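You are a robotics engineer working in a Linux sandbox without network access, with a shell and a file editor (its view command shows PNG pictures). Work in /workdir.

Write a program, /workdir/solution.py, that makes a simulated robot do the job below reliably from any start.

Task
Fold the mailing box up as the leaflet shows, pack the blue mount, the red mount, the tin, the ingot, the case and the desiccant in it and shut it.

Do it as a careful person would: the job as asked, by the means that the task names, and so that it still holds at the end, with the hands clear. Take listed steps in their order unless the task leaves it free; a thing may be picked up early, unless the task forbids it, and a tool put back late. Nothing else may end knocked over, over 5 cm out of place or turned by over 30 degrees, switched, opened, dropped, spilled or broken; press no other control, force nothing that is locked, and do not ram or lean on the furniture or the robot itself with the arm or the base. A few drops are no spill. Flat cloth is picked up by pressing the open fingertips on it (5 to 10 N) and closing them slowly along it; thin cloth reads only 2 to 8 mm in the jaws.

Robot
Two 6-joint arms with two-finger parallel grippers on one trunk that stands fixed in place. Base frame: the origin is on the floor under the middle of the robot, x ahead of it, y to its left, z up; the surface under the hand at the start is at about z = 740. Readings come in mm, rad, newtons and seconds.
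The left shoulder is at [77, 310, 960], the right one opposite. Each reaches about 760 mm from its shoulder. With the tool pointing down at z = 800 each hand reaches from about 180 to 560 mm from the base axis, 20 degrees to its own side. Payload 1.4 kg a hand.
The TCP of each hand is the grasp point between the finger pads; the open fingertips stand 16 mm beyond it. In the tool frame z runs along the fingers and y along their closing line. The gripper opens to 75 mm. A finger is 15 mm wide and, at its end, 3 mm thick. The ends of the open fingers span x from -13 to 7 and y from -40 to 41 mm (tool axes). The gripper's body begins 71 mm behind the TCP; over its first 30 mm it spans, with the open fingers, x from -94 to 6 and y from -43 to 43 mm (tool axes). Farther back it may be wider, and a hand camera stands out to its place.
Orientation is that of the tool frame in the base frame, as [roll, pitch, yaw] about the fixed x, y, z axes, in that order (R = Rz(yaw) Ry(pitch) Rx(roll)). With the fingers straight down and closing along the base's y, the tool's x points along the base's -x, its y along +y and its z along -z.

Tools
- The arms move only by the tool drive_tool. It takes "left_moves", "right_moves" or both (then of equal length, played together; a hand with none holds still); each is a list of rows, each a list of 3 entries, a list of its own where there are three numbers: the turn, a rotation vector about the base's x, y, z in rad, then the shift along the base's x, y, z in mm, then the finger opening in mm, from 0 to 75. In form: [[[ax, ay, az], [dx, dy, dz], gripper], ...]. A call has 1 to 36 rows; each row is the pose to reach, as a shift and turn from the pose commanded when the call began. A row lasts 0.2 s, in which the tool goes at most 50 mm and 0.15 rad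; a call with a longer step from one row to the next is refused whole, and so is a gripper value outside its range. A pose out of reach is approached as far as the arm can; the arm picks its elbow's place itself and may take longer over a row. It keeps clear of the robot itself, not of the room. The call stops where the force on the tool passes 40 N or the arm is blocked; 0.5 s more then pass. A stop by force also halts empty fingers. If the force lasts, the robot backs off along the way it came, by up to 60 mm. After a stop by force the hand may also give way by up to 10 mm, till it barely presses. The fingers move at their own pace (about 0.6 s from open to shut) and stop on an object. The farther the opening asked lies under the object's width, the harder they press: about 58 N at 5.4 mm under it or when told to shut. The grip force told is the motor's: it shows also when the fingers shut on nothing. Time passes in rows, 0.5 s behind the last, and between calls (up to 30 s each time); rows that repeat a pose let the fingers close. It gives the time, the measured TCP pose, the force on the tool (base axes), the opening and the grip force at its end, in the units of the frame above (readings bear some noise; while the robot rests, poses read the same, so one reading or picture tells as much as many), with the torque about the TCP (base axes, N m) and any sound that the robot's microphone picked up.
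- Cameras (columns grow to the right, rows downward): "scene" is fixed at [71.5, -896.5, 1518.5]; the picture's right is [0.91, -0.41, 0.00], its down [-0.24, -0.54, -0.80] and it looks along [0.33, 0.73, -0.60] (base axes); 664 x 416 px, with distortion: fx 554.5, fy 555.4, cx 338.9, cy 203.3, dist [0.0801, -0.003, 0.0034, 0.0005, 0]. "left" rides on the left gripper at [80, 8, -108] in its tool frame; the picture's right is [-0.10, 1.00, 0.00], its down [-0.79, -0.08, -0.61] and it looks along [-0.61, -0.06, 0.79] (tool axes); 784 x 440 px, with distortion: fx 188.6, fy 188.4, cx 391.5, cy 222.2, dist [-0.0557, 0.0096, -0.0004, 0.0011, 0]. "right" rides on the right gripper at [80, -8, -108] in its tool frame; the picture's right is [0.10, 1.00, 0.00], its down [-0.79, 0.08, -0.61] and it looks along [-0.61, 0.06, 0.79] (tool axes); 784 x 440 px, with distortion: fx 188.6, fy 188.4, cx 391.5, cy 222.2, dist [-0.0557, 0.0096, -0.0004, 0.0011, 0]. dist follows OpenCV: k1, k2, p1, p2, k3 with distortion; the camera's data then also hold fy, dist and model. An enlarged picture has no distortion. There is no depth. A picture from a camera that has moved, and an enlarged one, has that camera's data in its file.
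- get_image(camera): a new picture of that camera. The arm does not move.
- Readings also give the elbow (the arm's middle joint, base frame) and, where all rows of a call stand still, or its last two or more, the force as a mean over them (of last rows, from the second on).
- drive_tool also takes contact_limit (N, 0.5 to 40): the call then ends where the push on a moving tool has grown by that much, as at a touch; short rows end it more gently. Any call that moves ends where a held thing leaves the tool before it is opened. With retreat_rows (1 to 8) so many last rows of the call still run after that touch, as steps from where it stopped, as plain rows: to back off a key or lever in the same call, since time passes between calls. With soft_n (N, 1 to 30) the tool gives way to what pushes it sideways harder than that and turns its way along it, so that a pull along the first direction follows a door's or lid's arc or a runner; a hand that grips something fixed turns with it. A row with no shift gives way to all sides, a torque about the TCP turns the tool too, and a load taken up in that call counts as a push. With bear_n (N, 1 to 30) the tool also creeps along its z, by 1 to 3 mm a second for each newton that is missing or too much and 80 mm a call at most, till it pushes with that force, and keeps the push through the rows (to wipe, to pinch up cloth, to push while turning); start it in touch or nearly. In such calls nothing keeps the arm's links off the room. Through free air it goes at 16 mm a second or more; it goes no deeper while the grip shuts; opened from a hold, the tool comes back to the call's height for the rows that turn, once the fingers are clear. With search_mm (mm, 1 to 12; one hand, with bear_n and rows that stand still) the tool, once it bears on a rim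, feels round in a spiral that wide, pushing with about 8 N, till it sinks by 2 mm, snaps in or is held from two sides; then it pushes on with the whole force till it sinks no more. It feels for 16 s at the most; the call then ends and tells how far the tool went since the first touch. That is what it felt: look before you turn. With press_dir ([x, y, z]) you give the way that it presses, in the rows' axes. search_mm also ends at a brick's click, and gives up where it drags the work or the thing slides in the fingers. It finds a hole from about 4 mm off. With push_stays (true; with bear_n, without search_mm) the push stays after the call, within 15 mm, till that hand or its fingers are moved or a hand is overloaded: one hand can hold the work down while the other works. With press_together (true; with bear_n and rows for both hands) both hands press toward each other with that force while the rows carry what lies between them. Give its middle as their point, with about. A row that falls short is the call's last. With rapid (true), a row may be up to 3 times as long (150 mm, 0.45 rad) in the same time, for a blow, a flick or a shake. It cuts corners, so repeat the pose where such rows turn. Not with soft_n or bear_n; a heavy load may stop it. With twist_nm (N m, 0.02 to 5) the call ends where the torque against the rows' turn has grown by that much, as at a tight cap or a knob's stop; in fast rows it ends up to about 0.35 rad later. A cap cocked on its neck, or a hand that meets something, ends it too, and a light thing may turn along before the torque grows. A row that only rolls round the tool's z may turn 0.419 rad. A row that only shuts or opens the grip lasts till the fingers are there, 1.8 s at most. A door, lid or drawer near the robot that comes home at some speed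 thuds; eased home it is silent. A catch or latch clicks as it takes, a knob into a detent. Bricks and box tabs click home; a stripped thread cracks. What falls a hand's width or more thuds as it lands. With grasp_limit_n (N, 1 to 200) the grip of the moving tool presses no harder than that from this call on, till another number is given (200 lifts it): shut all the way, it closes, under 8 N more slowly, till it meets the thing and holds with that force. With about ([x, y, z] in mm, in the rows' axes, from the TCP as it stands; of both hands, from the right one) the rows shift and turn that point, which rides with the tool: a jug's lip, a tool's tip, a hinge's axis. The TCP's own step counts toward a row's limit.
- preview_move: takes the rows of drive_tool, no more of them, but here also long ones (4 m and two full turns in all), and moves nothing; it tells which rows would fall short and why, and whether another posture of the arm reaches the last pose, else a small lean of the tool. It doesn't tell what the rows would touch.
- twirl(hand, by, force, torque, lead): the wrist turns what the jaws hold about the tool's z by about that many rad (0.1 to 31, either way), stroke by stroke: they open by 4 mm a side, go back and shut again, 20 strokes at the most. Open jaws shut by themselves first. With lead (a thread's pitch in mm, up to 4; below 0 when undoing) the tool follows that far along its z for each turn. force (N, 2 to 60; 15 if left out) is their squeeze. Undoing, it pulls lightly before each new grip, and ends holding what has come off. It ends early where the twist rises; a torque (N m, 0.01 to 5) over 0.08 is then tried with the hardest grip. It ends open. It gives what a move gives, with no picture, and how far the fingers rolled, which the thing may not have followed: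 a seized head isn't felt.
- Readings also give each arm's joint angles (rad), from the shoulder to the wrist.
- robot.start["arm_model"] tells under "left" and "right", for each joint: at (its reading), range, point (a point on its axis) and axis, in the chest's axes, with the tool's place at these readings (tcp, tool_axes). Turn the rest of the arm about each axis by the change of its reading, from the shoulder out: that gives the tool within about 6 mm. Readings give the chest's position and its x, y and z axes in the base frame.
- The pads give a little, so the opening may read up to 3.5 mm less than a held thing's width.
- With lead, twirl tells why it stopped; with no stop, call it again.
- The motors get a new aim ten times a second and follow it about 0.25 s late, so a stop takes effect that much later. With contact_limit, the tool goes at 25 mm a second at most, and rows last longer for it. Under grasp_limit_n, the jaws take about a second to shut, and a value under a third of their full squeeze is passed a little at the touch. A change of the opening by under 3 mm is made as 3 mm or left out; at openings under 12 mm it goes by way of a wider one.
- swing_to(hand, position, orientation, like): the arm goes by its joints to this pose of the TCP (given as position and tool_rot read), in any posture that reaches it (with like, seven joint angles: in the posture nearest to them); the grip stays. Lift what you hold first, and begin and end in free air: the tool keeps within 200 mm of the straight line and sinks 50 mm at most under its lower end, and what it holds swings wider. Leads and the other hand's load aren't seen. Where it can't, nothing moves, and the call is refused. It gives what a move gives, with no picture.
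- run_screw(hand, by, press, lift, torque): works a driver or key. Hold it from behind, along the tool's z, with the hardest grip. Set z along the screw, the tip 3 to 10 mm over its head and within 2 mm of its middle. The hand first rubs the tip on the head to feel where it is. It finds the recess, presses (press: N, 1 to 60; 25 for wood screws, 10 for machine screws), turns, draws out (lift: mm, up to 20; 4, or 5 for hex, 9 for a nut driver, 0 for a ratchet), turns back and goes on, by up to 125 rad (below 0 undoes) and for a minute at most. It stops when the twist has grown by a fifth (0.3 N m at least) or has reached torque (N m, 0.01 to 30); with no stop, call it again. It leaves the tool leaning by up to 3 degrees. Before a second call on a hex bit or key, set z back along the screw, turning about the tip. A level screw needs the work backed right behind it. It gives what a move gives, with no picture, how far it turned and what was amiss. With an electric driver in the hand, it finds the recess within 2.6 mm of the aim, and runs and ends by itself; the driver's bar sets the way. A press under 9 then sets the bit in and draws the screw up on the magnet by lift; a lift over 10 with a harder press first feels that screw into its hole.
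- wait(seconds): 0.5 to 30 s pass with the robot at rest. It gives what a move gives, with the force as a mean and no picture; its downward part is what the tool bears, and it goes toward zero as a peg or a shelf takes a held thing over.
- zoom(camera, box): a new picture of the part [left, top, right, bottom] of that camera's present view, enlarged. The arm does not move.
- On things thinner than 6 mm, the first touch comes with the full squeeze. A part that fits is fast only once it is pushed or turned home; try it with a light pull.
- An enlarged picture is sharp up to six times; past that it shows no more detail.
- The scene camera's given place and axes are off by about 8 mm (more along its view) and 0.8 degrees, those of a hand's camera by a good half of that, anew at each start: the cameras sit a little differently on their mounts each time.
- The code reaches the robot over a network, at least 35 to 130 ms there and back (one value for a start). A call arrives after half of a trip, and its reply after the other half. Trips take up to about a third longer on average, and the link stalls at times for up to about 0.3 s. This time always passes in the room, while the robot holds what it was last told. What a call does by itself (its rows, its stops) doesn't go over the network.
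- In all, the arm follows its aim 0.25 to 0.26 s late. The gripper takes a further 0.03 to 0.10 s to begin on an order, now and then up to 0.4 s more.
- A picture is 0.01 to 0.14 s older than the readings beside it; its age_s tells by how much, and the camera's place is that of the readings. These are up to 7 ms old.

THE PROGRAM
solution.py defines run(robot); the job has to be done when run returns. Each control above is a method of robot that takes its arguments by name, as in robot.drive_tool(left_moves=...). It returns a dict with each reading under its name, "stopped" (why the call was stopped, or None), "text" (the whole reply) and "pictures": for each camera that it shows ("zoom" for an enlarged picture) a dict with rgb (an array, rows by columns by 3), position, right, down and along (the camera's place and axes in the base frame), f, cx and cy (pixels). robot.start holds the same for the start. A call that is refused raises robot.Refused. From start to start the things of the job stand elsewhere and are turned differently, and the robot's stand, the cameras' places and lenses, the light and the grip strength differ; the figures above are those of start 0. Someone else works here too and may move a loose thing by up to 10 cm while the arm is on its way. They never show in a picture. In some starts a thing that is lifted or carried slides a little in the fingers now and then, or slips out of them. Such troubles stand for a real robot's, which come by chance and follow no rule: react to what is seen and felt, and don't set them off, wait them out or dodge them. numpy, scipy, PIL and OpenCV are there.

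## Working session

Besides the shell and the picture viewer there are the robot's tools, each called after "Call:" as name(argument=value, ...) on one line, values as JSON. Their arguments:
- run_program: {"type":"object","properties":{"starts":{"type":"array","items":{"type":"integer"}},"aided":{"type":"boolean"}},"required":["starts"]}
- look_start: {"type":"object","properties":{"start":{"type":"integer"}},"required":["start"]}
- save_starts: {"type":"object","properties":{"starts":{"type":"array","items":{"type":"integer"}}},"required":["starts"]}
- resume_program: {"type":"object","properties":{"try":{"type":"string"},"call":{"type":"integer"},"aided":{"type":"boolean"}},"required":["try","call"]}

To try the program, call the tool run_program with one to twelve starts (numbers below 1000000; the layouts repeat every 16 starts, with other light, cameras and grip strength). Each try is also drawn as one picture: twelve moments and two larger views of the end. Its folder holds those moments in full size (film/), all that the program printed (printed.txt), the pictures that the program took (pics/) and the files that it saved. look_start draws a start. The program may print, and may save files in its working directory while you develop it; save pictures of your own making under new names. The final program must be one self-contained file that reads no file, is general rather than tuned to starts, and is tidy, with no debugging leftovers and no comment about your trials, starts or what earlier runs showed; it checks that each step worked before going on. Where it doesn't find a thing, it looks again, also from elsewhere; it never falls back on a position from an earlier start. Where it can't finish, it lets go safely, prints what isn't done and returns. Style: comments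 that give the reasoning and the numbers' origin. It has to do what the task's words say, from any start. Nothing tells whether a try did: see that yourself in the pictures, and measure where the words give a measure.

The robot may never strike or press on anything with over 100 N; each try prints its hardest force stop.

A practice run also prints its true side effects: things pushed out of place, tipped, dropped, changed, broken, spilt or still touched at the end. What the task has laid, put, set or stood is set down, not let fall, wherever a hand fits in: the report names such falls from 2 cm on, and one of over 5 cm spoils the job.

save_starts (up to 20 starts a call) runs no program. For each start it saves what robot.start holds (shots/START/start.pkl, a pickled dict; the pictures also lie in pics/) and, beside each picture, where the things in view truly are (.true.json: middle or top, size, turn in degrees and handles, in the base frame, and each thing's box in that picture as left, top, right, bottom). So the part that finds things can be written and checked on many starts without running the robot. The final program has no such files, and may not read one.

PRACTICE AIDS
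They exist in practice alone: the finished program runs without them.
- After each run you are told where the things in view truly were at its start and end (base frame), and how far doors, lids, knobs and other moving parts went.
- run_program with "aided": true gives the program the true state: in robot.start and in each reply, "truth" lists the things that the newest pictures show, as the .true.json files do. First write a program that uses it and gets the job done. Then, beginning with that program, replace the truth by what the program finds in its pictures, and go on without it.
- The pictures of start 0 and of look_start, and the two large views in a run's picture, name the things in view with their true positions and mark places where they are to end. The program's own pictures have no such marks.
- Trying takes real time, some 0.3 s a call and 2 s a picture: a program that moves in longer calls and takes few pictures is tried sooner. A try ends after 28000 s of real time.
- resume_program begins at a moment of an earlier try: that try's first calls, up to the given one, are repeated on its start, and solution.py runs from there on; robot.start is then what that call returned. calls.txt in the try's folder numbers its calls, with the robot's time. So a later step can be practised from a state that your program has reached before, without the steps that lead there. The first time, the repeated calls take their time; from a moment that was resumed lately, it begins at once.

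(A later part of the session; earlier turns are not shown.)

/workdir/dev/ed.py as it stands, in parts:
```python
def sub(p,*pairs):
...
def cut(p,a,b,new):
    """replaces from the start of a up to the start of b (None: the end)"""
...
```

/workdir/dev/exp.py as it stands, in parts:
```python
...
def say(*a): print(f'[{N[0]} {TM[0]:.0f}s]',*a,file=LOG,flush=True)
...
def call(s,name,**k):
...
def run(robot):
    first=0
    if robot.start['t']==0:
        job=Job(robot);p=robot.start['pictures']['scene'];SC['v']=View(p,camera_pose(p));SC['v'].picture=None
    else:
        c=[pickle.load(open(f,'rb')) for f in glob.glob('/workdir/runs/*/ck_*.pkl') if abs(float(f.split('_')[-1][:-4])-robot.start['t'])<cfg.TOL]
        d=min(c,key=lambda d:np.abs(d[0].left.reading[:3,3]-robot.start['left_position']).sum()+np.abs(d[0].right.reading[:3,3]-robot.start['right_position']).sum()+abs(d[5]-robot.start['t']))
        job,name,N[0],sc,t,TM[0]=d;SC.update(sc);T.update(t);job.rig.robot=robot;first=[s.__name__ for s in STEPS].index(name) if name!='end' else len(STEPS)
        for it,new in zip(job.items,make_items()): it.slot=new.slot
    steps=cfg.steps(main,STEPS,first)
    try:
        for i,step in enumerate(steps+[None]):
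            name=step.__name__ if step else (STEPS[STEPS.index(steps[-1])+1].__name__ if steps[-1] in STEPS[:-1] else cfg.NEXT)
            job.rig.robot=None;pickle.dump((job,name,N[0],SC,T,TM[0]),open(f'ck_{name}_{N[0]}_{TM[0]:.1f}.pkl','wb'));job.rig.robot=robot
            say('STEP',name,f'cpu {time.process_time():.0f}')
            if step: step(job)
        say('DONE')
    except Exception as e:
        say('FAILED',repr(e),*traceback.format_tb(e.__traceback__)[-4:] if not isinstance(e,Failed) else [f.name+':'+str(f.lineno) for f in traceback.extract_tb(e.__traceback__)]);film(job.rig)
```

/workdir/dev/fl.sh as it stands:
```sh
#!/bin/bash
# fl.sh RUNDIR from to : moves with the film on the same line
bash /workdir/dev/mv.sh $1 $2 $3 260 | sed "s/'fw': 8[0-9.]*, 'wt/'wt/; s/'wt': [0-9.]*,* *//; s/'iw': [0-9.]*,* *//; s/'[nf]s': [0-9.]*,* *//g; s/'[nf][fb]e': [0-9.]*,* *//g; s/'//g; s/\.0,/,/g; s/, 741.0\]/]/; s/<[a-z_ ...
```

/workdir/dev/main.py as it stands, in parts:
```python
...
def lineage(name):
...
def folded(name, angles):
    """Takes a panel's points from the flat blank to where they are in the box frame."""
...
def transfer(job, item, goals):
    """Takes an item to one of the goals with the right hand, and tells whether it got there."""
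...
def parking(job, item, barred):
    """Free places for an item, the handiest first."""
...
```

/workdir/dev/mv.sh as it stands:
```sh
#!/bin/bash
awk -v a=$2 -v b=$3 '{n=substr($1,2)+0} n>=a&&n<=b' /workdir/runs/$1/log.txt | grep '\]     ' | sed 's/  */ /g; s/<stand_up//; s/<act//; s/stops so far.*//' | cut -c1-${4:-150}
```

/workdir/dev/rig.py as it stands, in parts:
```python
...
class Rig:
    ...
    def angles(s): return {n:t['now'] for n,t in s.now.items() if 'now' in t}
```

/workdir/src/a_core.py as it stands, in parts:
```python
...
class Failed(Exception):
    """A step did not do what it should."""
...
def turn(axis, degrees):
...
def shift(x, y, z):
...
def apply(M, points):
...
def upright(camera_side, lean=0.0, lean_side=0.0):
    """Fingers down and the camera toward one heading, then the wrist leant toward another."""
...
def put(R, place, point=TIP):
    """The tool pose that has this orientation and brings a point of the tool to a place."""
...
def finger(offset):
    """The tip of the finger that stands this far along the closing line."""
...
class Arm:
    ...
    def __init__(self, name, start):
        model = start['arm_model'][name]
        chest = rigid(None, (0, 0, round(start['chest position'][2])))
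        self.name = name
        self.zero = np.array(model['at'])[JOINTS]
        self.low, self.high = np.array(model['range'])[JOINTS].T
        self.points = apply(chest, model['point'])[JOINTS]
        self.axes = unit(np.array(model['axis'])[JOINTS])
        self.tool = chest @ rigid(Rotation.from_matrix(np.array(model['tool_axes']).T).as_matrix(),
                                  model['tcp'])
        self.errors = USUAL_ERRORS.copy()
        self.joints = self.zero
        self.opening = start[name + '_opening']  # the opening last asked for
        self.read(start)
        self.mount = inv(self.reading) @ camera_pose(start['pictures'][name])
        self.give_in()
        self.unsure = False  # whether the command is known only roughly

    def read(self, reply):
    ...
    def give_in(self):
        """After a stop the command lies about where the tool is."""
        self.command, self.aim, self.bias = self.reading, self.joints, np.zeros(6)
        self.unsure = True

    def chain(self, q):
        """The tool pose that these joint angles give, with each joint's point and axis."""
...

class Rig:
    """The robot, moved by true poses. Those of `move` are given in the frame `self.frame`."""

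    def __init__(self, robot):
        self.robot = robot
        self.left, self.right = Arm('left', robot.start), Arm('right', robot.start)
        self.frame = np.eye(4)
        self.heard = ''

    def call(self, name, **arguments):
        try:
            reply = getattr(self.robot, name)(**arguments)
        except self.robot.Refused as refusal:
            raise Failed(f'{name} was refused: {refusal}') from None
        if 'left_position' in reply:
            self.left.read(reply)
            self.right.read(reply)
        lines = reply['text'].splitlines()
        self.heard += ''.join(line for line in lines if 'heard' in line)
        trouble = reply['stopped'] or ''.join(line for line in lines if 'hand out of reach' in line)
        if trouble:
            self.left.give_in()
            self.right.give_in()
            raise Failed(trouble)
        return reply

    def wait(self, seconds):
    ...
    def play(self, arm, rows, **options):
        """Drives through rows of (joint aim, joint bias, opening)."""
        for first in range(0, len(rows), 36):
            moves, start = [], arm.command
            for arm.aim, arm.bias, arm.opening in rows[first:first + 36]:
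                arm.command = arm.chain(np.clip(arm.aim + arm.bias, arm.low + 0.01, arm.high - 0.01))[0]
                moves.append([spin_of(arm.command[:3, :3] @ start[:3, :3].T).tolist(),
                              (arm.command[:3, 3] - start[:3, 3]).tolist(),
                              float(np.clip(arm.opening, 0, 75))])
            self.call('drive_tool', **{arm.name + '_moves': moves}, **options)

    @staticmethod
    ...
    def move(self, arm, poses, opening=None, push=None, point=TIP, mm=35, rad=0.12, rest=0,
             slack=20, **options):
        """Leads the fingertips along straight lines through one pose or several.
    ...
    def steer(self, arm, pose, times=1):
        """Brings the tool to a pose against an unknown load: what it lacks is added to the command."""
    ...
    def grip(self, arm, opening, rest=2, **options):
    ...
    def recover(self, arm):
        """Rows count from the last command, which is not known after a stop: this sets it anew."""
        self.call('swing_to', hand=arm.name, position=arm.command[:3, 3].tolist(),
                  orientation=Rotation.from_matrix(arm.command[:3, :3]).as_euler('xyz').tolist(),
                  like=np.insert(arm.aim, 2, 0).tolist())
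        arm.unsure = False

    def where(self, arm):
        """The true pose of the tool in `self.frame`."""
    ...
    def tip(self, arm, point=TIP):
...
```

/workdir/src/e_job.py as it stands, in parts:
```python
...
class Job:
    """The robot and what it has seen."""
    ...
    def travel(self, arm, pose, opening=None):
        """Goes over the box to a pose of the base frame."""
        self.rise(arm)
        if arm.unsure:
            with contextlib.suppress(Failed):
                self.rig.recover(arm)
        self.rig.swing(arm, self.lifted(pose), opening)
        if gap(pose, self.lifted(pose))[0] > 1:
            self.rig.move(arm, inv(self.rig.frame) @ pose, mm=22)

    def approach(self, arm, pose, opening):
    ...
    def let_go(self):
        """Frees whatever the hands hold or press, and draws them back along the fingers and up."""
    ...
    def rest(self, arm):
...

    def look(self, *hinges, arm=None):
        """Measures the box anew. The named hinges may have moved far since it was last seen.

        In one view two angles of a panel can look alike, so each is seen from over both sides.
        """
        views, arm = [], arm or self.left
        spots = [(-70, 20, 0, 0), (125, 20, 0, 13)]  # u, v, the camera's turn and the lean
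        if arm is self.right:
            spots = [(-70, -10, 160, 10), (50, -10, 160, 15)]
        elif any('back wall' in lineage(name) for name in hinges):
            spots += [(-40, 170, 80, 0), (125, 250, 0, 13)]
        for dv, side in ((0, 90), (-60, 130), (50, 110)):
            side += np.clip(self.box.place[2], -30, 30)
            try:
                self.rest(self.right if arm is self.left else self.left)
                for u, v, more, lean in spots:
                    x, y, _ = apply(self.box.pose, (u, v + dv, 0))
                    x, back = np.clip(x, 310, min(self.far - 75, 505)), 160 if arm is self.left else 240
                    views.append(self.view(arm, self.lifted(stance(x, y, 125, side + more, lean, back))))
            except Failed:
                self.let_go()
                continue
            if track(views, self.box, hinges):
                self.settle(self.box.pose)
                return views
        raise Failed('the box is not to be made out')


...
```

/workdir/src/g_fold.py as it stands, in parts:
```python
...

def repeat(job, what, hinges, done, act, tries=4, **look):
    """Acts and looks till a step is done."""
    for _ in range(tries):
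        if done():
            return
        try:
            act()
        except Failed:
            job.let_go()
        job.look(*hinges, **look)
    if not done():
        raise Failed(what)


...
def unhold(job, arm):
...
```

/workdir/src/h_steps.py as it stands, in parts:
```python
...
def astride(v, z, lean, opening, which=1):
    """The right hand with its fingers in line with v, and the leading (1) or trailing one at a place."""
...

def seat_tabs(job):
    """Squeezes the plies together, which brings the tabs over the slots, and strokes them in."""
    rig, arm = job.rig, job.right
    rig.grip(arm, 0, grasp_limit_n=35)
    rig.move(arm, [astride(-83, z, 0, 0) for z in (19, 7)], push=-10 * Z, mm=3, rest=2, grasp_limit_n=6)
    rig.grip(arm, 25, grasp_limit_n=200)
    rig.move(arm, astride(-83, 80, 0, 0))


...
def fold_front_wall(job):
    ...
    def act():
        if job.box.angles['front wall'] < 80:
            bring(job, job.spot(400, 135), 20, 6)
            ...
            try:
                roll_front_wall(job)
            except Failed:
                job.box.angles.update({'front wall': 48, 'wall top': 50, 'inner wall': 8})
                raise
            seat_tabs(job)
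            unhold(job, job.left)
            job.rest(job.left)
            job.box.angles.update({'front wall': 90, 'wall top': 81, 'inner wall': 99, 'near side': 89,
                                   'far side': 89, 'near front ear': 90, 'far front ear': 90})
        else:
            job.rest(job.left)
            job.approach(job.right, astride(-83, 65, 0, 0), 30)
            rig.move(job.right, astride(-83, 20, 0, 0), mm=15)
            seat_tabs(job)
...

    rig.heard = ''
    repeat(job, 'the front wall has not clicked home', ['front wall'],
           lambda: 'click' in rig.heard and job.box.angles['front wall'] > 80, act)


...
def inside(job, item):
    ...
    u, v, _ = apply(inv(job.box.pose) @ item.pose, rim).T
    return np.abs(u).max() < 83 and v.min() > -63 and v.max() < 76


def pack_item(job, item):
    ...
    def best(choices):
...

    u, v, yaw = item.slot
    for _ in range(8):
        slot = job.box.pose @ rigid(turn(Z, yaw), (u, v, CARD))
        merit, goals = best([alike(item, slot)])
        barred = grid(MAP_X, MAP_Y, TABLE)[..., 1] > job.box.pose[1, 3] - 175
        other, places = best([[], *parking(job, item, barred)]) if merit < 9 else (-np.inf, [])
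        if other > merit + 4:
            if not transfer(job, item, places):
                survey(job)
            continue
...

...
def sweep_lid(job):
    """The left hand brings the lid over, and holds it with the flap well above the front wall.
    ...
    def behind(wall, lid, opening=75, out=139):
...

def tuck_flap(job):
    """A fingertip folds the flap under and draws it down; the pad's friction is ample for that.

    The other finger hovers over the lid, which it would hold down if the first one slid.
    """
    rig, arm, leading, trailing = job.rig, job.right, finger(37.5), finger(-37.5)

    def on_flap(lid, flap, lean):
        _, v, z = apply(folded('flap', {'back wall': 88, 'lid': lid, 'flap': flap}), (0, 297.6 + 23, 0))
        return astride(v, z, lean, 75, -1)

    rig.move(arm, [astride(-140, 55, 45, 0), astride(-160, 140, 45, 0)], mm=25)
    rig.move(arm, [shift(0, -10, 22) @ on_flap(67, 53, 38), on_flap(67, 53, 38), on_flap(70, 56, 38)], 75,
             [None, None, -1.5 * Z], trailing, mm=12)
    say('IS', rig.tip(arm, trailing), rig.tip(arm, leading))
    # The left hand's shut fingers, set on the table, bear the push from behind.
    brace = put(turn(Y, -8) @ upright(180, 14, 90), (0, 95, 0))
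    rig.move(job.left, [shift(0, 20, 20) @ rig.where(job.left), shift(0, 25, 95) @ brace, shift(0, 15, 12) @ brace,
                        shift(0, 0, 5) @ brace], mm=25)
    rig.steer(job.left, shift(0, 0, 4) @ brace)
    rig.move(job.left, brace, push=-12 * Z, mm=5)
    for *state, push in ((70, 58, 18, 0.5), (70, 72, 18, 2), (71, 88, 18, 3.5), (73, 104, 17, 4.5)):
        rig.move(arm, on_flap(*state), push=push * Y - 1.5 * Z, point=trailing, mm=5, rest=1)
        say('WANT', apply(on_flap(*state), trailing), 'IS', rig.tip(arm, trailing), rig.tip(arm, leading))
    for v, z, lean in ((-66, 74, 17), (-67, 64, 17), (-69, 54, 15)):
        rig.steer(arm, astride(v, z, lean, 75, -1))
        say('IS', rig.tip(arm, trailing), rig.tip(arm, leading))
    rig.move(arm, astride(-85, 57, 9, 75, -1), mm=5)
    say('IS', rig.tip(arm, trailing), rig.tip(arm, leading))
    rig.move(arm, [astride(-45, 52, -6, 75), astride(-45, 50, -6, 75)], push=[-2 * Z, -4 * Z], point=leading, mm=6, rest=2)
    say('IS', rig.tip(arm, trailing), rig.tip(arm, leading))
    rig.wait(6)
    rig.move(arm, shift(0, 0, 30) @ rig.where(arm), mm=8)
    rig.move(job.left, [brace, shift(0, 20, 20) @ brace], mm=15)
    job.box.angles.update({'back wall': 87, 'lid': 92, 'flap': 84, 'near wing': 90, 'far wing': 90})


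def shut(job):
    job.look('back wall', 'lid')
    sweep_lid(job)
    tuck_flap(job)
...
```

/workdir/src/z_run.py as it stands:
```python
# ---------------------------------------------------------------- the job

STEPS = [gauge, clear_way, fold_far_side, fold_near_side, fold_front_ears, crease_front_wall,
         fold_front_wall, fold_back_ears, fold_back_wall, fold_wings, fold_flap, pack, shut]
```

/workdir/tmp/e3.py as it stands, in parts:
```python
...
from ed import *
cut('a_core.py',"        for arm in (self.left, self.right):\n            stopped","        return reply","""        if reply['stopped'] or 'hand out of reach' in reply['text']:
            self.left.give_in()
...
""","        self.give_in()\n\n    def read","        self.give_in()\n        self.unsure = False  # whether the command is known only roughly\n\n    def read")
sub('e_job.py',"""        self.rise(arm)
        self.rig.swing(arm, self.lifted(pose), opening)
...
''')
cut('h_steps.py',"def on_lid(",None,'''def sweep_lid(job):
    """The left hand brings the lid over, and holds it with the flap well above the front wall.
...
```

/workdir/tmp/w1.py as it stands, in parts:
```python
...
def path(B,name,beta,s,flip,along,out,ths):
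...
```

Call:
resume_program(try="081_start0", call=842, aided=true)

```text
start 0: the program ran to its end; ended at 1509 s after 80 calls; force stops 0; side effects: none; picture: runs/086_start0/film.png
truly, at the start (base frame, mm): mailing box middle [472.0, 135.0, 741.0], turned -4.0 degrees; blue mount middle [483.0, -168.0, 749.0], turned -172.0 degrees; mailing box inside top [472.0, 136.0, 743.0], turned -4.0 degrees; red mount middle [461.0, -232.0, 749.0], turned -87.0 degrees; tin middle [357.0, -108.0, 750.0], turned 60.0 degrees; ingot middle [621.0, -52.0, 748.0], turned 140.0 degrees; case middle [346.0, -244.0, 749.0], turned -65.0 degrees; desiccant middle [504.0, -103.0, 751.0], turned 147.0 degrees; mailing box left lid wing middle [376.0, 361.0, 741.0], turned to 0.0 degrees (shut 90.0, open 0.0); mailing box lid flap middle [493.0, 451.0, 741.0], turned to 0.0 degrees (shut 90.0, open 0.0); mailing box lid middle [486.0, 351.0, 741.0], turned to 0.0 degrees (shut 90.0, open 0.0); mailing box left back ear middle [359.0, 253.0, 741.0], turned to 0.0 degrees (shut 90.0, open 0.0); mailing box inner wall middle [461.0, -30.0, 741.0], turned to 0.0 degrees (shut 90.0, open 0.0); mailing box left front ear middle [345.0, 30.0, 741.0], turned to -0.0 degrees (shut 90.0, open 0.0); mailing box wall top middle [463.0, -3.0, 741.0], turned to -0.0 degrees (shut 90.0, open 0.0); mailing box back wall middle [479.0, 245.0, 741.0], turned to -0.0 degrees (shut 90.0, open 0.0)
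truly, at the end (base frame, mm): mailing box middle [401.0, 45.0, 741.0], turned 1.0 degrees; blue mount middle [454.0, 89.0, 752.0], turned -140.0 degrees; ingot middle [455.0, 19.0, 751.0], turned 91.0 degrees; case middle [406.0, 21.0, 752.0], turned -89.0 degrees; mailing box wall top middle [403.0, -39.0, 790.0], turned to 80.8 degrees (shut 90.0, open 0.0); mailing box front wall middle [403.0, -42.0, 766.0], turned to 89.5 degrees (shut 90.0, open 0.0); mailing box inner wall middle [403.0, -35.0, 767.0], turned to 98.3 degrees (shut 90.0, open 0.0); mailing box lid flap middle [403.0, -31.0, 766.0], turned to 87.2 degrees (shut 90.0, open 0.0); mailing box right side middle [498.0, 46.0, 766.0], turned to 89.3 degrees (shut 90.0, open 0.0); mailing box right lid wing middle [494.0, 50.0, 769.0], turned to 88.3 degrees (shut 90.0, open 0.0); mailing box back wall middle [400.0, 132.0, 766.0], turned to 88.6 degrees (shut 90.0, open 0.0); mailing box lid middle [401.0, 51.0, 788.0], turned to 92.8 degrees (shut 90.0, open 0.0); mailing box right back ear middle [470.0, 129.0, 766.0], turned to 89.5 degrees (shut 90.0, open 0.0); mailing box left back ear middle [330.0, 127.0, 766.0], turned to 89.5 degrees (shut 90.0, open 0.0); mailing box left lid wing middle [309.0, 46.0, 769.0], turned to 90.0 degrees (shut 90.0, open 0.0); mailing box left side middle [305.0, 43.0, 766.0], turned to 89.7 degrees (shut 90.0, open 0.0)
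truly, parts that move: mailing box left lid wing turns from 90 (shut) to 0 (open) degrees: 0 at the start, 0 to 90 on the way, 90 at the end; mailing box lid flap turns from 90 (shut) to 0 (open) degrees: 0 at the start, 0 to 102.2 on the way, 87.2 at the end; mailing box lid turns from 90 (shut) to 0 (open) degrees: 0 at the start, -1.3 to 92.8 on the way, 92.8 at the end; mailing box left back ear turns from 90 (shut) to 0 (open) degrees: 0 at the start, 0 to 89.9 on the way, 89.5 at the end; mailing box inner wall turns from 90 (shut) to 0 (open) degrees: 0 at the start, 0 to 98.3 on the way, 98.3 at the end; mailing box left front ear turns from 90 (shut) to 0 (open) degrees: -0 at the start, -0 to 89.6 on the way, 89.6 at the end; mailing box wall top turns from 90 (shut) to 0 (open) degrees: -0 at the start, -0 to 80.8 on the way, 80.8 at the end; mailing box back wall turns from 90 (shut) to 0 (open) degrees: -0 at the start, -0 to 90.5 on the way, 88.6 at the end
```

```bash
cd /workdir && bash dev/fl.sh 086_start0 862 915; grep -E 'WANT|IS \[|LOOK|RAISE' runs/086_start0/log.txt | cut -c1-220; python3 dev/mont.py 086_start0 'pics/*zoom.png' 4 460 -16:-4
```

```text
[862] sweep_lid:1759 l tip [-1.9 -4.9 96. ] lag [-1.9 -3.2 3.2] o 0.0 F [1.6, -1.6, 4.1]
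[863] tuck_flap:1774 r tip [ 0.6 -157.7 136.7] lag [ 0.6 2.3 -3.3] o 0.0 F [5.6, 1.1, -3.3] {bw: 90.5, l: 65.2, f: 52.5, nw: 90.0} [401, 45] 1.0
[866] tuck_flap:1775 r tip [ -3.2 -55.3 123. ] lag [-0. -1.8 1.5] o 74.8 F [1.5, -0.2, 1.9] {bw: 90.5, l: 66.4, f: 54.4, nw: 90.0} [401, 45] 1.0
[869] tuck_flap:1780 l tip [-2.5 94.9 5.2] lag [-2.5 -0.1 0.2] o 0.0 F [-1.5, 0.1, 3.2] {bw: 90.4, l: 67.1, f: 55.8, } [401, 45] 1.0
[872] tuck_flap:1782 l tip [ 3.1 94.1 4.8] lag [ 3.1 -0.9 0.8] o 0.0 F [5.7, 0.2, -1.5] {bw: 90.4, l: 67.1, f: 55.8, } [401, 45] 1.0
[875] tuck_flap:1783 l tip [ 1. 96.1 0.8] lag [1. 1.1 0.8] o 0.0 F [5, -1.6, 12.1] {bw: 90.4, l: 67.1, f: 55.8, } [401, 45] 1.0
[878] tuck_flap:1785 r tip [ -2.2 -48.5 109.3] lag [-0.6 -1.5 -0.2] o 74.8 F [-2.5, -2.8, 0.0] {bw: 89.7, l: 66.8, f: 58.5, } [401, 45] 1.0
[881] tuck_flap:1785 r tip [ -2.2 -43.2 106.4] lag [-0.6 0.2 1.2] o 74.8 F [-2.8, -3.9, 0.6] {bw: 88.1, l: 68.2, f: 67.9, } [401, 45] 1.0
[884] tuck_flap:1785 r tip [ -2.3 -35.5 100.3] lag [-0.6 3.4 1.7] o 75.0 F [-4.2, -5.3, 0.7] {bw: 88.1, l: 68.3, f: 85.9, } [401, 45] 1.0
[887] tuck_flap:1785 r tip [ -2.2 -28.3 94.8] lag [-0.7 5.5 4.4] o 75.0 F [-0.7, -3.8, 0.4] {bw: 88.1, l: 68.9, f: 100.6, } [401, 45] 1.0
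[890] tuck_flap:1788 r tip [ -2.7 -29.2 83.2] lag [-1.1 0.9 -1.7] o 75.0 F [-5, -6.8, 0.9] {bw: 88.1, l: 72.7, f: 101.4, } [401, 45] 1.0
[893] tuck_flap:1788 r tip [ -1.4 -29.4 75.3] lag [0.1 1.7 0.4] o 75.0 F [7.9, 2.1, 1.3] {bw: 88.1, l: 75.9, f: 102.2, } [401, 45] 1.0
[896] tuck_flap:1788 r tip [ -1.6 -31.4 65.5] lag [-0.2 1.4 1.9] o 75.0 F [-1.3, -4.5, 0.5] {bw: 88.1, l: 79, f: 100.3, } [401, 45] 1.0
[899] tuck_flap:1790 r tip [ 1.4 -43.1 67.4] lag [2.2 4.8 4.6] o 74.8 F [5.7, 2.6, 1.0] {bw: 88, l: 78.9, f: 93.3, } [401, 45] 1.0
[902] tuck_flap:1792 r tip [ 1.6 -78.6 51.3] lag [ 2.2 3.7 -2.6] o 74.8 F [0.2, 0.2, 1.8] {bw: 89.1, f: 87.9, } [401, 45] 1.0
[906] tuck_flap:1795 r tip [ 0.1 -80.3 75.5] lag [-1.8 -1.4 -5.8] o 74.8 F [-0.1, 0.5, -1.4] {bw: 88.6, f: 87.2, } [401, 45] 1.0
[909] tuck_flap:1796 l tip [ -0.9 114.1 16.6] lag [-0.9 -0.9 -3.4] o 0.0 F [1.7, -0.4, -1.9] {bw: 88.6, f: 87.2, } [401, 45] 1.0
[912] shut:1805 l tip [ -0.9 259.7 116.3] lag [-0.9 -0.3 -3.7] o 75.0 F [-9.1, -3.6, -2.0]
[913] shut:1807 r tip [ 1.1 -189.3 126.8] lag [ 1.1 0.7 -3.2] o 74.8 F [-3.1, 0, -0.4]
[854 1429s] LOOK look:912<shut True [401.3  43.4   0.9] moved [ 1.  -3.6  0.1] err [ 0.3 -1.6 -0.1] ev [686.2 766. ] {'back wall': (25, 28.9), 'lid': (3, -1.3), 'near back ear': (81, 84.4), 'far back ear': (92, 84.0)} 4.
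[868 1459s] IS [ -0.  -85.  100.3] [ -6.4 -25.6 145.8]
[880 1467s] WANT [  0.  -82.6  98. ] IS [ -0.5 -84.1  97.7] [ -3.9 -12.8 120.8]
[883 1468s] WANT [  0.  -79.1  93.7] IS [ -0.7 -78.8  94.6] [ -3.8  -7.6 118.1]
[886 1470s] WANT [  0.  -74.6  87.1] IS [ -0.5 -71.   88.2] [ -4.   -0.  112.4]
[889 1472s] WANT [  0.  -69.6  79.6] IS [ -0.5 -63.8  82.8] [ -3.9   7.2 106.8]
[892 1473s] IS [ -1.  -65.1  72.3] [-4.3  6.6 94. ]
[895 1474s] IS [  0.1 -65.2  64.3] [-2.8  6.4 86.2]
[898 1475s] IS [ -0.1 -67.5  55.6] [-3.1  4.7 75.4]
[901 1477s] IS [  2.4 -80.   60.7] [ 0.5 -6.2 74.1]
[904 1480s] IS [   0.9 -116.    54.3] [  2.4 -41.2  48.3]
[915 1498s] LOOK shut:1810 True [403.4  49.3   1.3] moved [2.1 5.9 0.4] err [2.4 4.3 0.3] ev [188.1 246. ] {'lid': (93, 92.8), 'flap': (84, 87.2), 'near back ear': (81, 89.5)} 0.5s
[918 1503s] LOOK shut:1810 True [399.5  48.3   0.9] moved [-3.8 -0.9 -0.3] err [-1.5  3.3 -0.1] ev [154.4 205. ] {'lid': (92, 92.8), 'flap': (84, 87.2)} 0.5s
[921 1509s] LOOK shut:1810 True [405.7  48.2   1.3] moved [ 6.2 -0.2  0.4] err [4.7 3.2 0.3] ev [159.2 201. ] {'lid': (93, 92.8), 'flap': (84, 87.2)} 0.6s
```

```bash
cd /workdir && cat dev/lk.py dev/draw.py dev/off.py; ls runs/086_start0/looks
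```

```text
"""lk.py run look...: draws the fit and the truth"""
from off import *
TRUE={n:'mailing box '+n.replace('near','left').replace('far','right').replace('wing','lid wing').replace('flap','lid flap') for n in HINGES}
def load(f):
    vs,pose,ang,hinges,now=pickle.load(open(f,'rb'))
    return [View(p,M) for p,M in vs],Box(pose,ang),hinges,now
if __name__=='__main__':
    ims=[]
    for a in sys.argv[1:]:
        run,n=a.split(':');views,box,hinges,now=load(f'/workdir/runs/{run}/looks/{int(n):04d}.pkl')
        print('prior',box.place,{k:round(v) for k,v in box.angles.items() if abs(v)>2})
        ok=main.track(views,box,hinges)
        print(ok,box.place,{k:(round(v),now.get(TRUE[k],{}).get('now')) for k,v in box.angles.items() if abs(v)>2 or k in hinges})
        ims+=[draw(v,box,txt=a)[40:700,200:1400] for v in views]
    sheet(ims,2,900)
from main import *
def draw(view,box,reach=1.5,s=2,txt=''):
    im=cv2.resize(np.clip(view.rgb[...,::-1],0,255).astype(np.uint8),None,fx=s,fy=s,interpolation=cv2.INTER_LINEAR)
    P,o,a,_=box.edges(view.pose[:3,3])
    if len(P):
        px,ac,off,h,vis=view.steps(P,o,a,reach)
        for p,hh,v in zip(px,h,vis):
            if np.abs(p).max()<3000: cv2.circle(im,tuple(np.round((p+.5)*s-.5).astype(int).tolist()),1+(s>1),(255,0,0) if not v else (0,255,0) if hh>STEP else (0,0,255),-1)
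    cv2.putText(im,txt,(4,18*s),0,.55*s,(0,255,255),s);return im
def sheet(ims,cols,w=None,f='/workdir/tmp/m0.png'):
    if w: ims=[cv2.resize(i,(w,int(w*ims[0].shape[0]/ims[0].shape[1])),interpolation=cv2.INTER_AREA) for i in ims]
    ims=list(ims)
    while len(ims)%cols: ims.append(ims[0]*0)
    cv2.imwrite(f,np.vstack([np.hstack(ims[i:i+cols]) for i in range(0,len(ims),cols)]))
import sys,glob,pickle,json
sys.path.insert(0,'/workdir/dev')
import main
from main import *
from draw import *
np.set_printoptions(precision=1,suppress=True,linewidth=200)
def ck(run,name): return pickle.load(open(sorted(glob.glob(f'/workdir/runs/{run}/ck_{name}*.pkl'))[-1],'rb'))
def pic(f):
    p=json.load(open(f[:-4]+'.json'));p['rgb']=cv2.imread(f)[...,::-1];return p
def view_of(arm,f):
    p=pic(f);M=camera_pose(p)@inv(arm.mount);e=arm.errors;arm.errors=0*e;q,m=arm.solve(M);arm.errors=e
    return View(p,arm.eye(q))
0854.pkl
0915.pkl
0918.pkl
0921.pkl
```

```bash
cd /workdir/dev && python3 lk.py 086_start0:915 086_start0:918 086_start0:921 086_start0:854 | cut -c1-250
```

```text
prior [401.3  43.4   0.9] {'front wall': 89, 'wall top': 82, 'inner wall': 99, 'back wall': 87, 'lid': 92, 'flap': 84, 'near side': 91, 'near wing': 90, 'near front ear': 88, 'near back ear': 81, 'far side': 89, 'far wing': 90, 'far front ear': 88, '
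True [403.4  49.3   1.3] {'front wall': (90, 89.5), 'wall top': (82, 80.8), 'inner wall': (99, 98.3), 'back wall': (87, 88.6), 'lid': (93, 92.8), 'flap': (84, 87.2), 'near side': (91, None), 'near wing': (90, None), 'near front ear': (88, None), 'nea
prior [403.4  49.3   1.3] {'front wall': 90, 'wall top': 82, 'inner wall': 99, 'back wall': 87, 'lid': 93, 'flap': 84, 'near side': 91, 'near wing': 90, 'near front ear': 88, 'near back ear': 81, 'far side': 89, 'far wing': 90, 'far front ear': 88, '
True [399.5  48.3   0.9] {'front wall': (90, 89.5), 'wall top': (82, 80.8), 'inner wall': (99, 98.3), 'back wall': (87, 88.6), 'lid': (92, 92.8), 'flap': (84, 87.2), 'near side': (91, 89.7), 'near wing': (90, 90.0), 'near front ear': (88, None), 'nea
prior [399.5  48.3   0.9] {'front wall': 90, 'wall top': 82, 'inner wall': 99, 'back wall': 87, 'lid': 92, 'flap': 84, 'near side': 91, 'near wing': 90, 'near front ear': 88, 'near back ear': 81, 'far side': 90, 'far wing': 90, 'far front ear': 88, '
True [405.7  48.2   1.3] {'front wall': (90, 89.5), 'wall top': (82, 80.8), 'inner wall': (99, 98.3), 'back wall': (87, 88.6), 'lid': (93, 92.8), 'flap': (84, 87.2), 'near side': (91, None), 'near wing': (90, None), 'near front ear': (88, None), 'nea
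prior [400.3  46.9   0.8] {'front wall': 88, 'wall top': 82, 'inner wall': 99, 'back wall': 26, 'flap': 52, 'near side': 91, 'near wing': 90, 'near front ear': 88, 'near back ear': 81, 'far side': 90, 'far wing': 89, 'far front ear': 89, 'far back ea
True [401.3  43.4   0.9] {'front wall': (89, 89.5), 'wall top': (82, 80.7), 'inner wall': (99, 98.3), 'back wall': (25, 28.9), 'lid': (3, -1.3), 'flap': (52, 53.0), 'near side': (91, 89.9), 'near wing': (90, 90.0), 'near front ear': (88, None), 'near
```

View /workdir/tmp/m0.png

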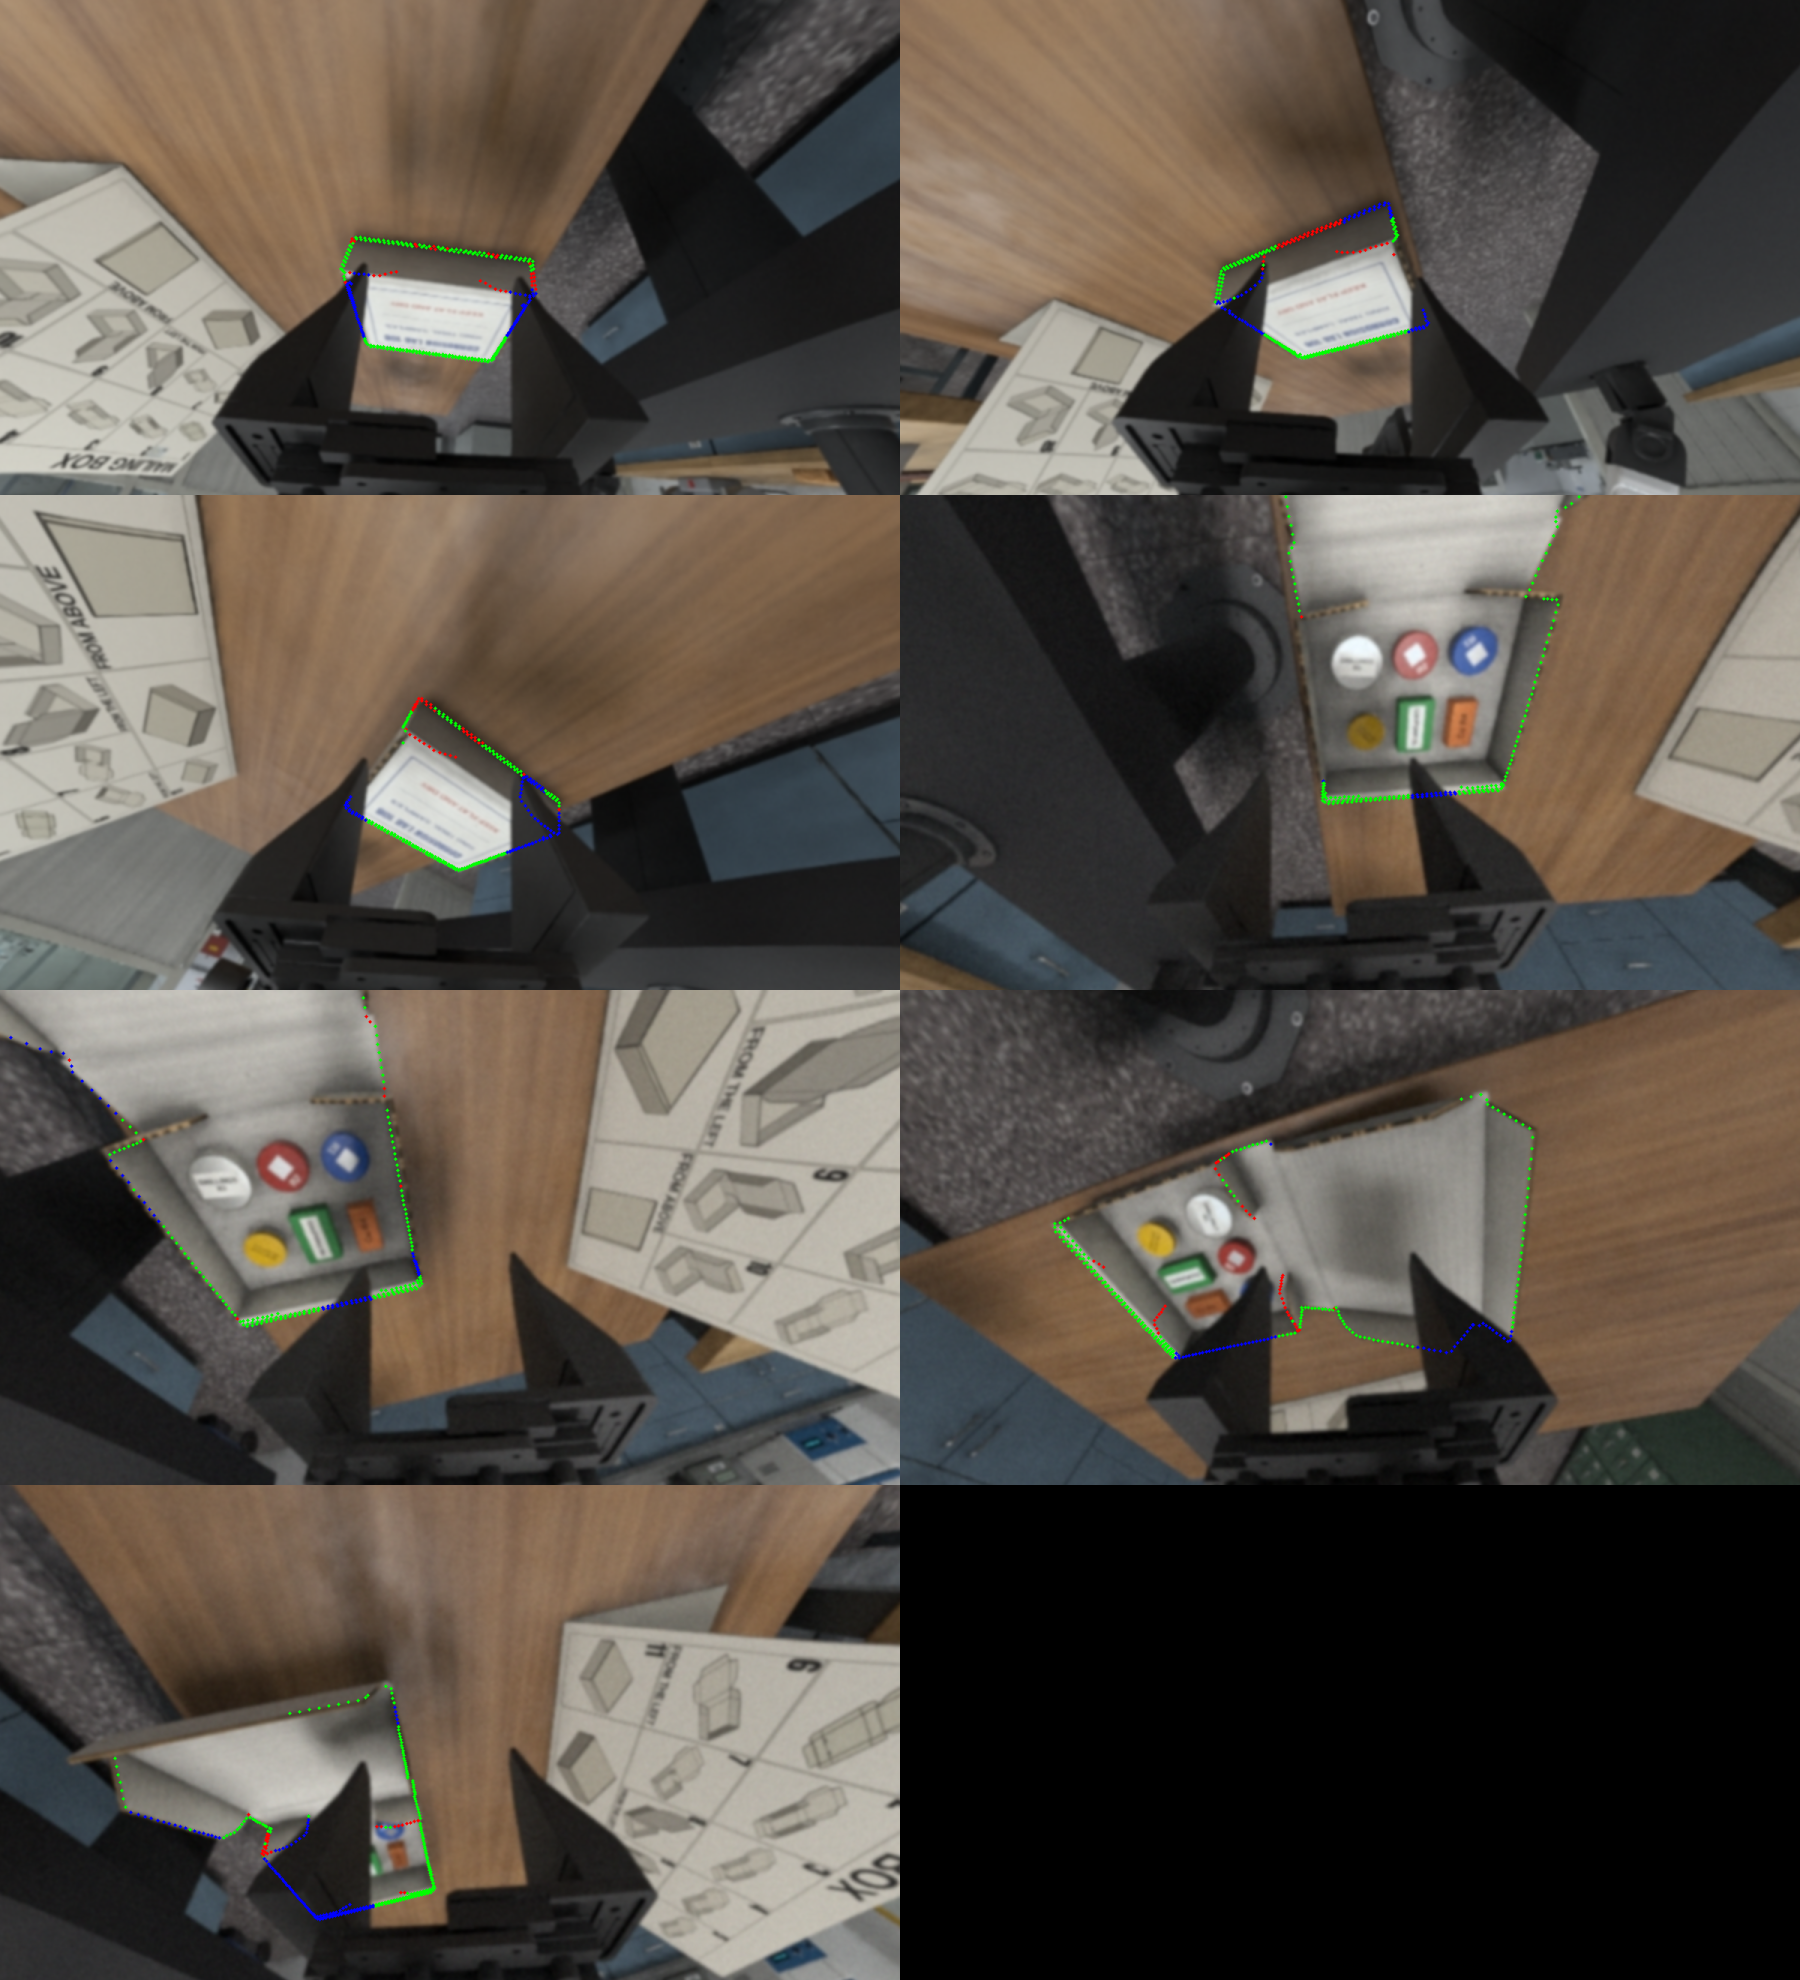

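```bash
cd /workdir && cat > tmp/e1.py <<'EOF'
import sys; sys.path.insert(0,'/workdir/dev')
from ed import *
cut('h_steps.py','def tuck_flap(',None,'''def tuck_flap(job):
    """A fingertip folds the flap under and draws it down; the pad's friction is ample for that.

    The other finger hovers over the lid, which it would hold down if the first one slid.
    """
    rig, arm, trailing = job.rig, job.right, finger(-37.5)

    def on_flap(lid, flap, lean):
        _, v, z = apply(folded('flap', {'back wall': 88, 'lid': lid, 'flap': flap}), (0, 297.6 + 20, 0))
        return astride(v, z, lean, 75, -1)

    rig.move(arm, [astride(-140, 55, 45, 0), astride(-160, 140, 45, 0)], mm=25)
    rig.move(arm, [shift(0, -10, 22) @ on_flap(67, 53, 38), on_flap(67, 53, 38), on_flap(70, 56, 38)], 75,
             [None, None, -1.5 * Z], trailing, mm=12)
    # The left hand's shut fingers, set on the table, bear the push from behind.
    brace = put(turn(Y, -8) @ upright(180, 14, 90), (0, 95, 0))
    rig.move(job.left, [shift(0, 20, 20) @ rig.where(job.left), shift(0, 25, 95) @ brace, shift(0, 15, 12) @ brace,
                        shift(0, 0, 5) @ brace], mm=25)
    rig.steer(job.left, shift(0, 0, 4) @ brace)
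    rig.move(job.left, brace, push=-12 * Z, mm=5)
    way = ((70, 58, 18, 0.5), (70, 72, 18, 2), (71, 88, 18, 3.5), (73, 104, 17, 4.5))
    rig.move(arm, [on_flap(*row[:3]) for row in way], push=[row[3] * Y - 1.5 * Z for row in way], point=trailing, mm=5)
    say('IS', rig.tip(arm, trailing))
    # The flap's edge, some 14 mm under the fingertip, has to pass the inner wall at v = -78.
    for v, z in ((-66, 75), (-66, 66), (-67, 59), (-68, 52)):
        rig.steer(arm, astride(v, z, 15, 75, -1))
        say('IS', rig.tip(arm, trailing))
    rig.move(arm, [astride(-74, 54, 12, 75, -1), astride(-86, 57, 6, 75, -1)], push=[2 * Y, None], point=trailing, mm=5)
    press_lid(job)
    rig.move(job.left, [brace, shift(0, 20, 20) @ brace], mm=15)


def press_lid(job):
    """Presses the lid home. On a flap that is outside, it stops 12 mm higher."""
    rig, arm, leading = job.rig, job.right, finger(37.5)
    rig.move(arm, [astride(-45, z, -6, 75) for z in (52, 50)], push=[-2 * Z, -4 * Z], point=leading, mm=6, rest=2)
    say('PRESS', rig.tip(arm, leading))
    if rig.tip(arm, leading)[2] > 56:
        raise Failed('the lid does not go home')
    rig.wait(6)
    rig.move(arm, shift(0, 0, 30) @ rig.where(arm), mm=8)
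    job.box.angles.update({'back wall': 88, 'lid': 92, 'flap': 86, 'near wing': 90, 'far wing': 90,
                           'near back ear': 90, 'far back ear': 90})


def shut(job):
    def lid():
        """180 when the lid lies level; the flap is inside from 166 on."""
        return job.box.angles['back wall'] + job.box.angles['lid']

    def act():
        try:
            if lid() > 166:
                job.rest(job.left)
                job.approach(job.right, astride(-45, 95, -6, 75), 75)
                press_lid(job)
            else:
                sweep_lid(job)
                tuck_flap(job)
        except Failed:
            job.box.angles.update({'back wall': 65, 'lid': 48})  # where it springs back to
            raise

    job.look('back wall', 'lid')
    repeat(job, 'the lid is not shut', ['back wall', 'lid'], lambda: lid() > 177, act, 5)
''')
sub('h_steps.py','''    rig.grip(arm, 0, grasp_limit_n=35)
''','''    rig.move(arm, [astride(-83, 20, 0, 0)] * 2, [13, 0], rest=2, grasp_limit_n=20)
''','''            seat_tabs(job)
            unhold(job, job.left)
            job.rest(job.left)
            job.box.angles.update({'front wall': 90, 'wall top': 81, 'inner wall': 99, 'near side': 89,
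                                   'far side': 89, 'near front ear': 90, 'far front ear': 90})
''','''            job.box.angles.update({'front wall': 90, 'wall top': 81, 'inner wall': 99, 'near side': 89,
                                   'far side': 89, 'near front ear': 90, 'far front ear': 90})
            seat_tabs(job)
            unhold(job, job.left)
            job.rest(job.left)
''',"""job.box.angles['front wall'] > 80, act)""","""job.box.angles['front wall'] > 80, act, 6)""",
'''    return np.abs(u).max() < 83 and v.min() > -63 and v.max() < 76
''','''    return np.abs(u).max() < 89 and v.min() > -66 and v.max() < 80
''','''    u, v, yaw = item.slot
    for _ in range(8):
''','''    u, v, yaw = item.slot
    parked = False
    for _ in range(8):
''','''        other, places = best([[], *parking(job, item, barred)]) if merit < 9 else (-np.inf, [])
        if other > merit + 4:
            if not transfer(job, item, places):
''','''        other, places = best([[], *parking(job, item, barred)]) if merit < (-5 if parked else 9) else (-np.inf, [])
        if other > merit + 4:
            parked = transfer(job, item, places)
            if not parked:
''')
sub('a_core.py','''        self.give_in()
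        self.unsure = False  # whether the command is known only roughly
''','''        self.bias = np.zeros(6)  # how far the joints' commands lie beyond their aim
        self.give_in()
        self.unsure = False  # whether the command is known only roughly
''','''        """After a stop the command lies about where the tool is."""
        self.command, self.aim, self.bias = self.reading, self.joints, np.zeros(6)
        self.unsure = True
''','''        """After a move that fell short, the aim lies about where the tool is."""
        self.command = self.chain(self.joints + self.bias)[0] if self.bias.any() else self.reading
        self.aim, self.unsure = self.joints, True
''','''        trouble = reply['stopped'] or ''.join(line for line in lines if 'hand out of reach' in line)
        if trouble:
            self.left.give_in()
            self.right.give_in()
            raise Failed(trouble)
        return reply
''','''        return reply
''','''        lines = reply['text'].splitlines()
        self.heard += ''.join(line for line in lines if 'heard' in line)
''','''        self.heard += lines_with('heard', reply)
''','''            self.call('drive_tool', **{arm.name + '_moves': moves}, **options)
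''','''            reply = self.call('drive_tool', **{arm.name + '_moves': moves}, **options)
            trouble = reply['stopped'] or lines_with('hand out of reach', reply)
            if trouble:
                arm.bias = arm.bias * (not reply['stopped'])  # a stop ends the push as well
                arm.give_in()
                self.left.unsure = self.right.unsure = True
                raise Failed(trouble)
''','''class Rig:
''','''def lines_with(words, reply):
    return ''.join(line for line in reply['text'].splitlines() if words in line)


class Rig:
''','''        self.call('swing_to', hand=arm.name, position=arm.command[:3, 3].tolist(),
                  orientation=Rotation.from_matrix(arm.command[:3, :3]).as_euler('xyz').tolist(),
                  like=np.insert(arm.aim, 2, 0).tolist())
        arm.unsure = False
''','''        arm.bias = np.zeros(6)
        arm.give_in()
        with contextlib.suppress(Failed):
            reply = self.call('swing_to', hand=arm.name, position=arm.command[:3, 3].tolist(),
                              orientation=Rotation.from_matrix(arm.command[:3, :3]).as_euler('xyz').tolist(),
                              like=np.insert(arm.aim, 2, 0).tolist())
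            arm.unsure = bool(reply['stopped'])
''')
sub('e_job.py','''            with contextlib.suppress(Failed):
                self.rig.recover(arm)
''','''            self.rig.recover(arm)
''','''    def look(self, *hinges, arm=None):''','''    def look(self, *hinges, arm=None, wide=False):''',
'''        elif any('back wall' in lineage(name) for name in hinges):
''','''        elif wide or {'front wall', 'back wall'} & set(hinges):  # also from over the lid
''')
sub('g_fold.py','''def repeat(job, what, hinges, done, act, tries=4, **look):''','''def repeat(job, what, hinges, done, act, tries=4):''',
'''        except Failed:
            job.let_go()
        job.look(*hinges, **look)
''','''        except Failed:
            job.let_go()
            job.look(*hinges, wide=True)
        else:
            job.look(*hinges)
''')
cut('z_run.py','STEPS =',None,'''STEPS = [gauge, clear_way, fold_far_side, fold_near_side, fold_front_ears, crease_front_wall,
         fold_front_wall, fold_back_ears, fold_back_wall, fold_wings, fold_flap, pack, shut]


def do(job, step):
    """Each step goes by what it sees, so it can be begun anew where it has given up."""
    try:
        step(job)
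    except Failed:
        job.let_go()
        step(job)


def run(robot):
    job = Job(robot)
    for i, step in enumerate(STEPS):
        try:
            do(job, step)
        except Failed as trouble:
            job.let_go()
            undone = ', '.join(step.__name__.replace('_', ' ') for step in STEPS[i:])
            print(f'Stopped, since {trouble}. Not done: {undone}.')
            break
    else:
        print('The box is folded, packed and shut.')
    for arm in (job.right, job.left):
        with contextlib.suppress(Failed):
            job.rest(arm)
''')
sub('/workdir/dev/exp.py','if step: step(job)','if step: do(job,step)')
EOF
python3 tmp/e1.py && python3 dev/build.py && cat > dev/cfg.py <<'EOF'
FILM=[]
TOL=8
NEXT='end'
CAMS=[]
def steps(m,S,first):
    if not first: return S
    orig=m.tuck_flap; n=[0]
    def bad(job):
        n[0]+=1
        if n[0]>1: return orig(job)
        rig=job.rig
        rig.move(job.right,m.astride(-160,55,45,0))
        rig.move(job.left,m.shift(0,-20,-30)@rig.where(job.left),mm=8); rig.wait(4)
        raise m.Failed('test')
    m.tuck_flap=bad
    return S[first:]
EOF
```

```text
(no output)
```

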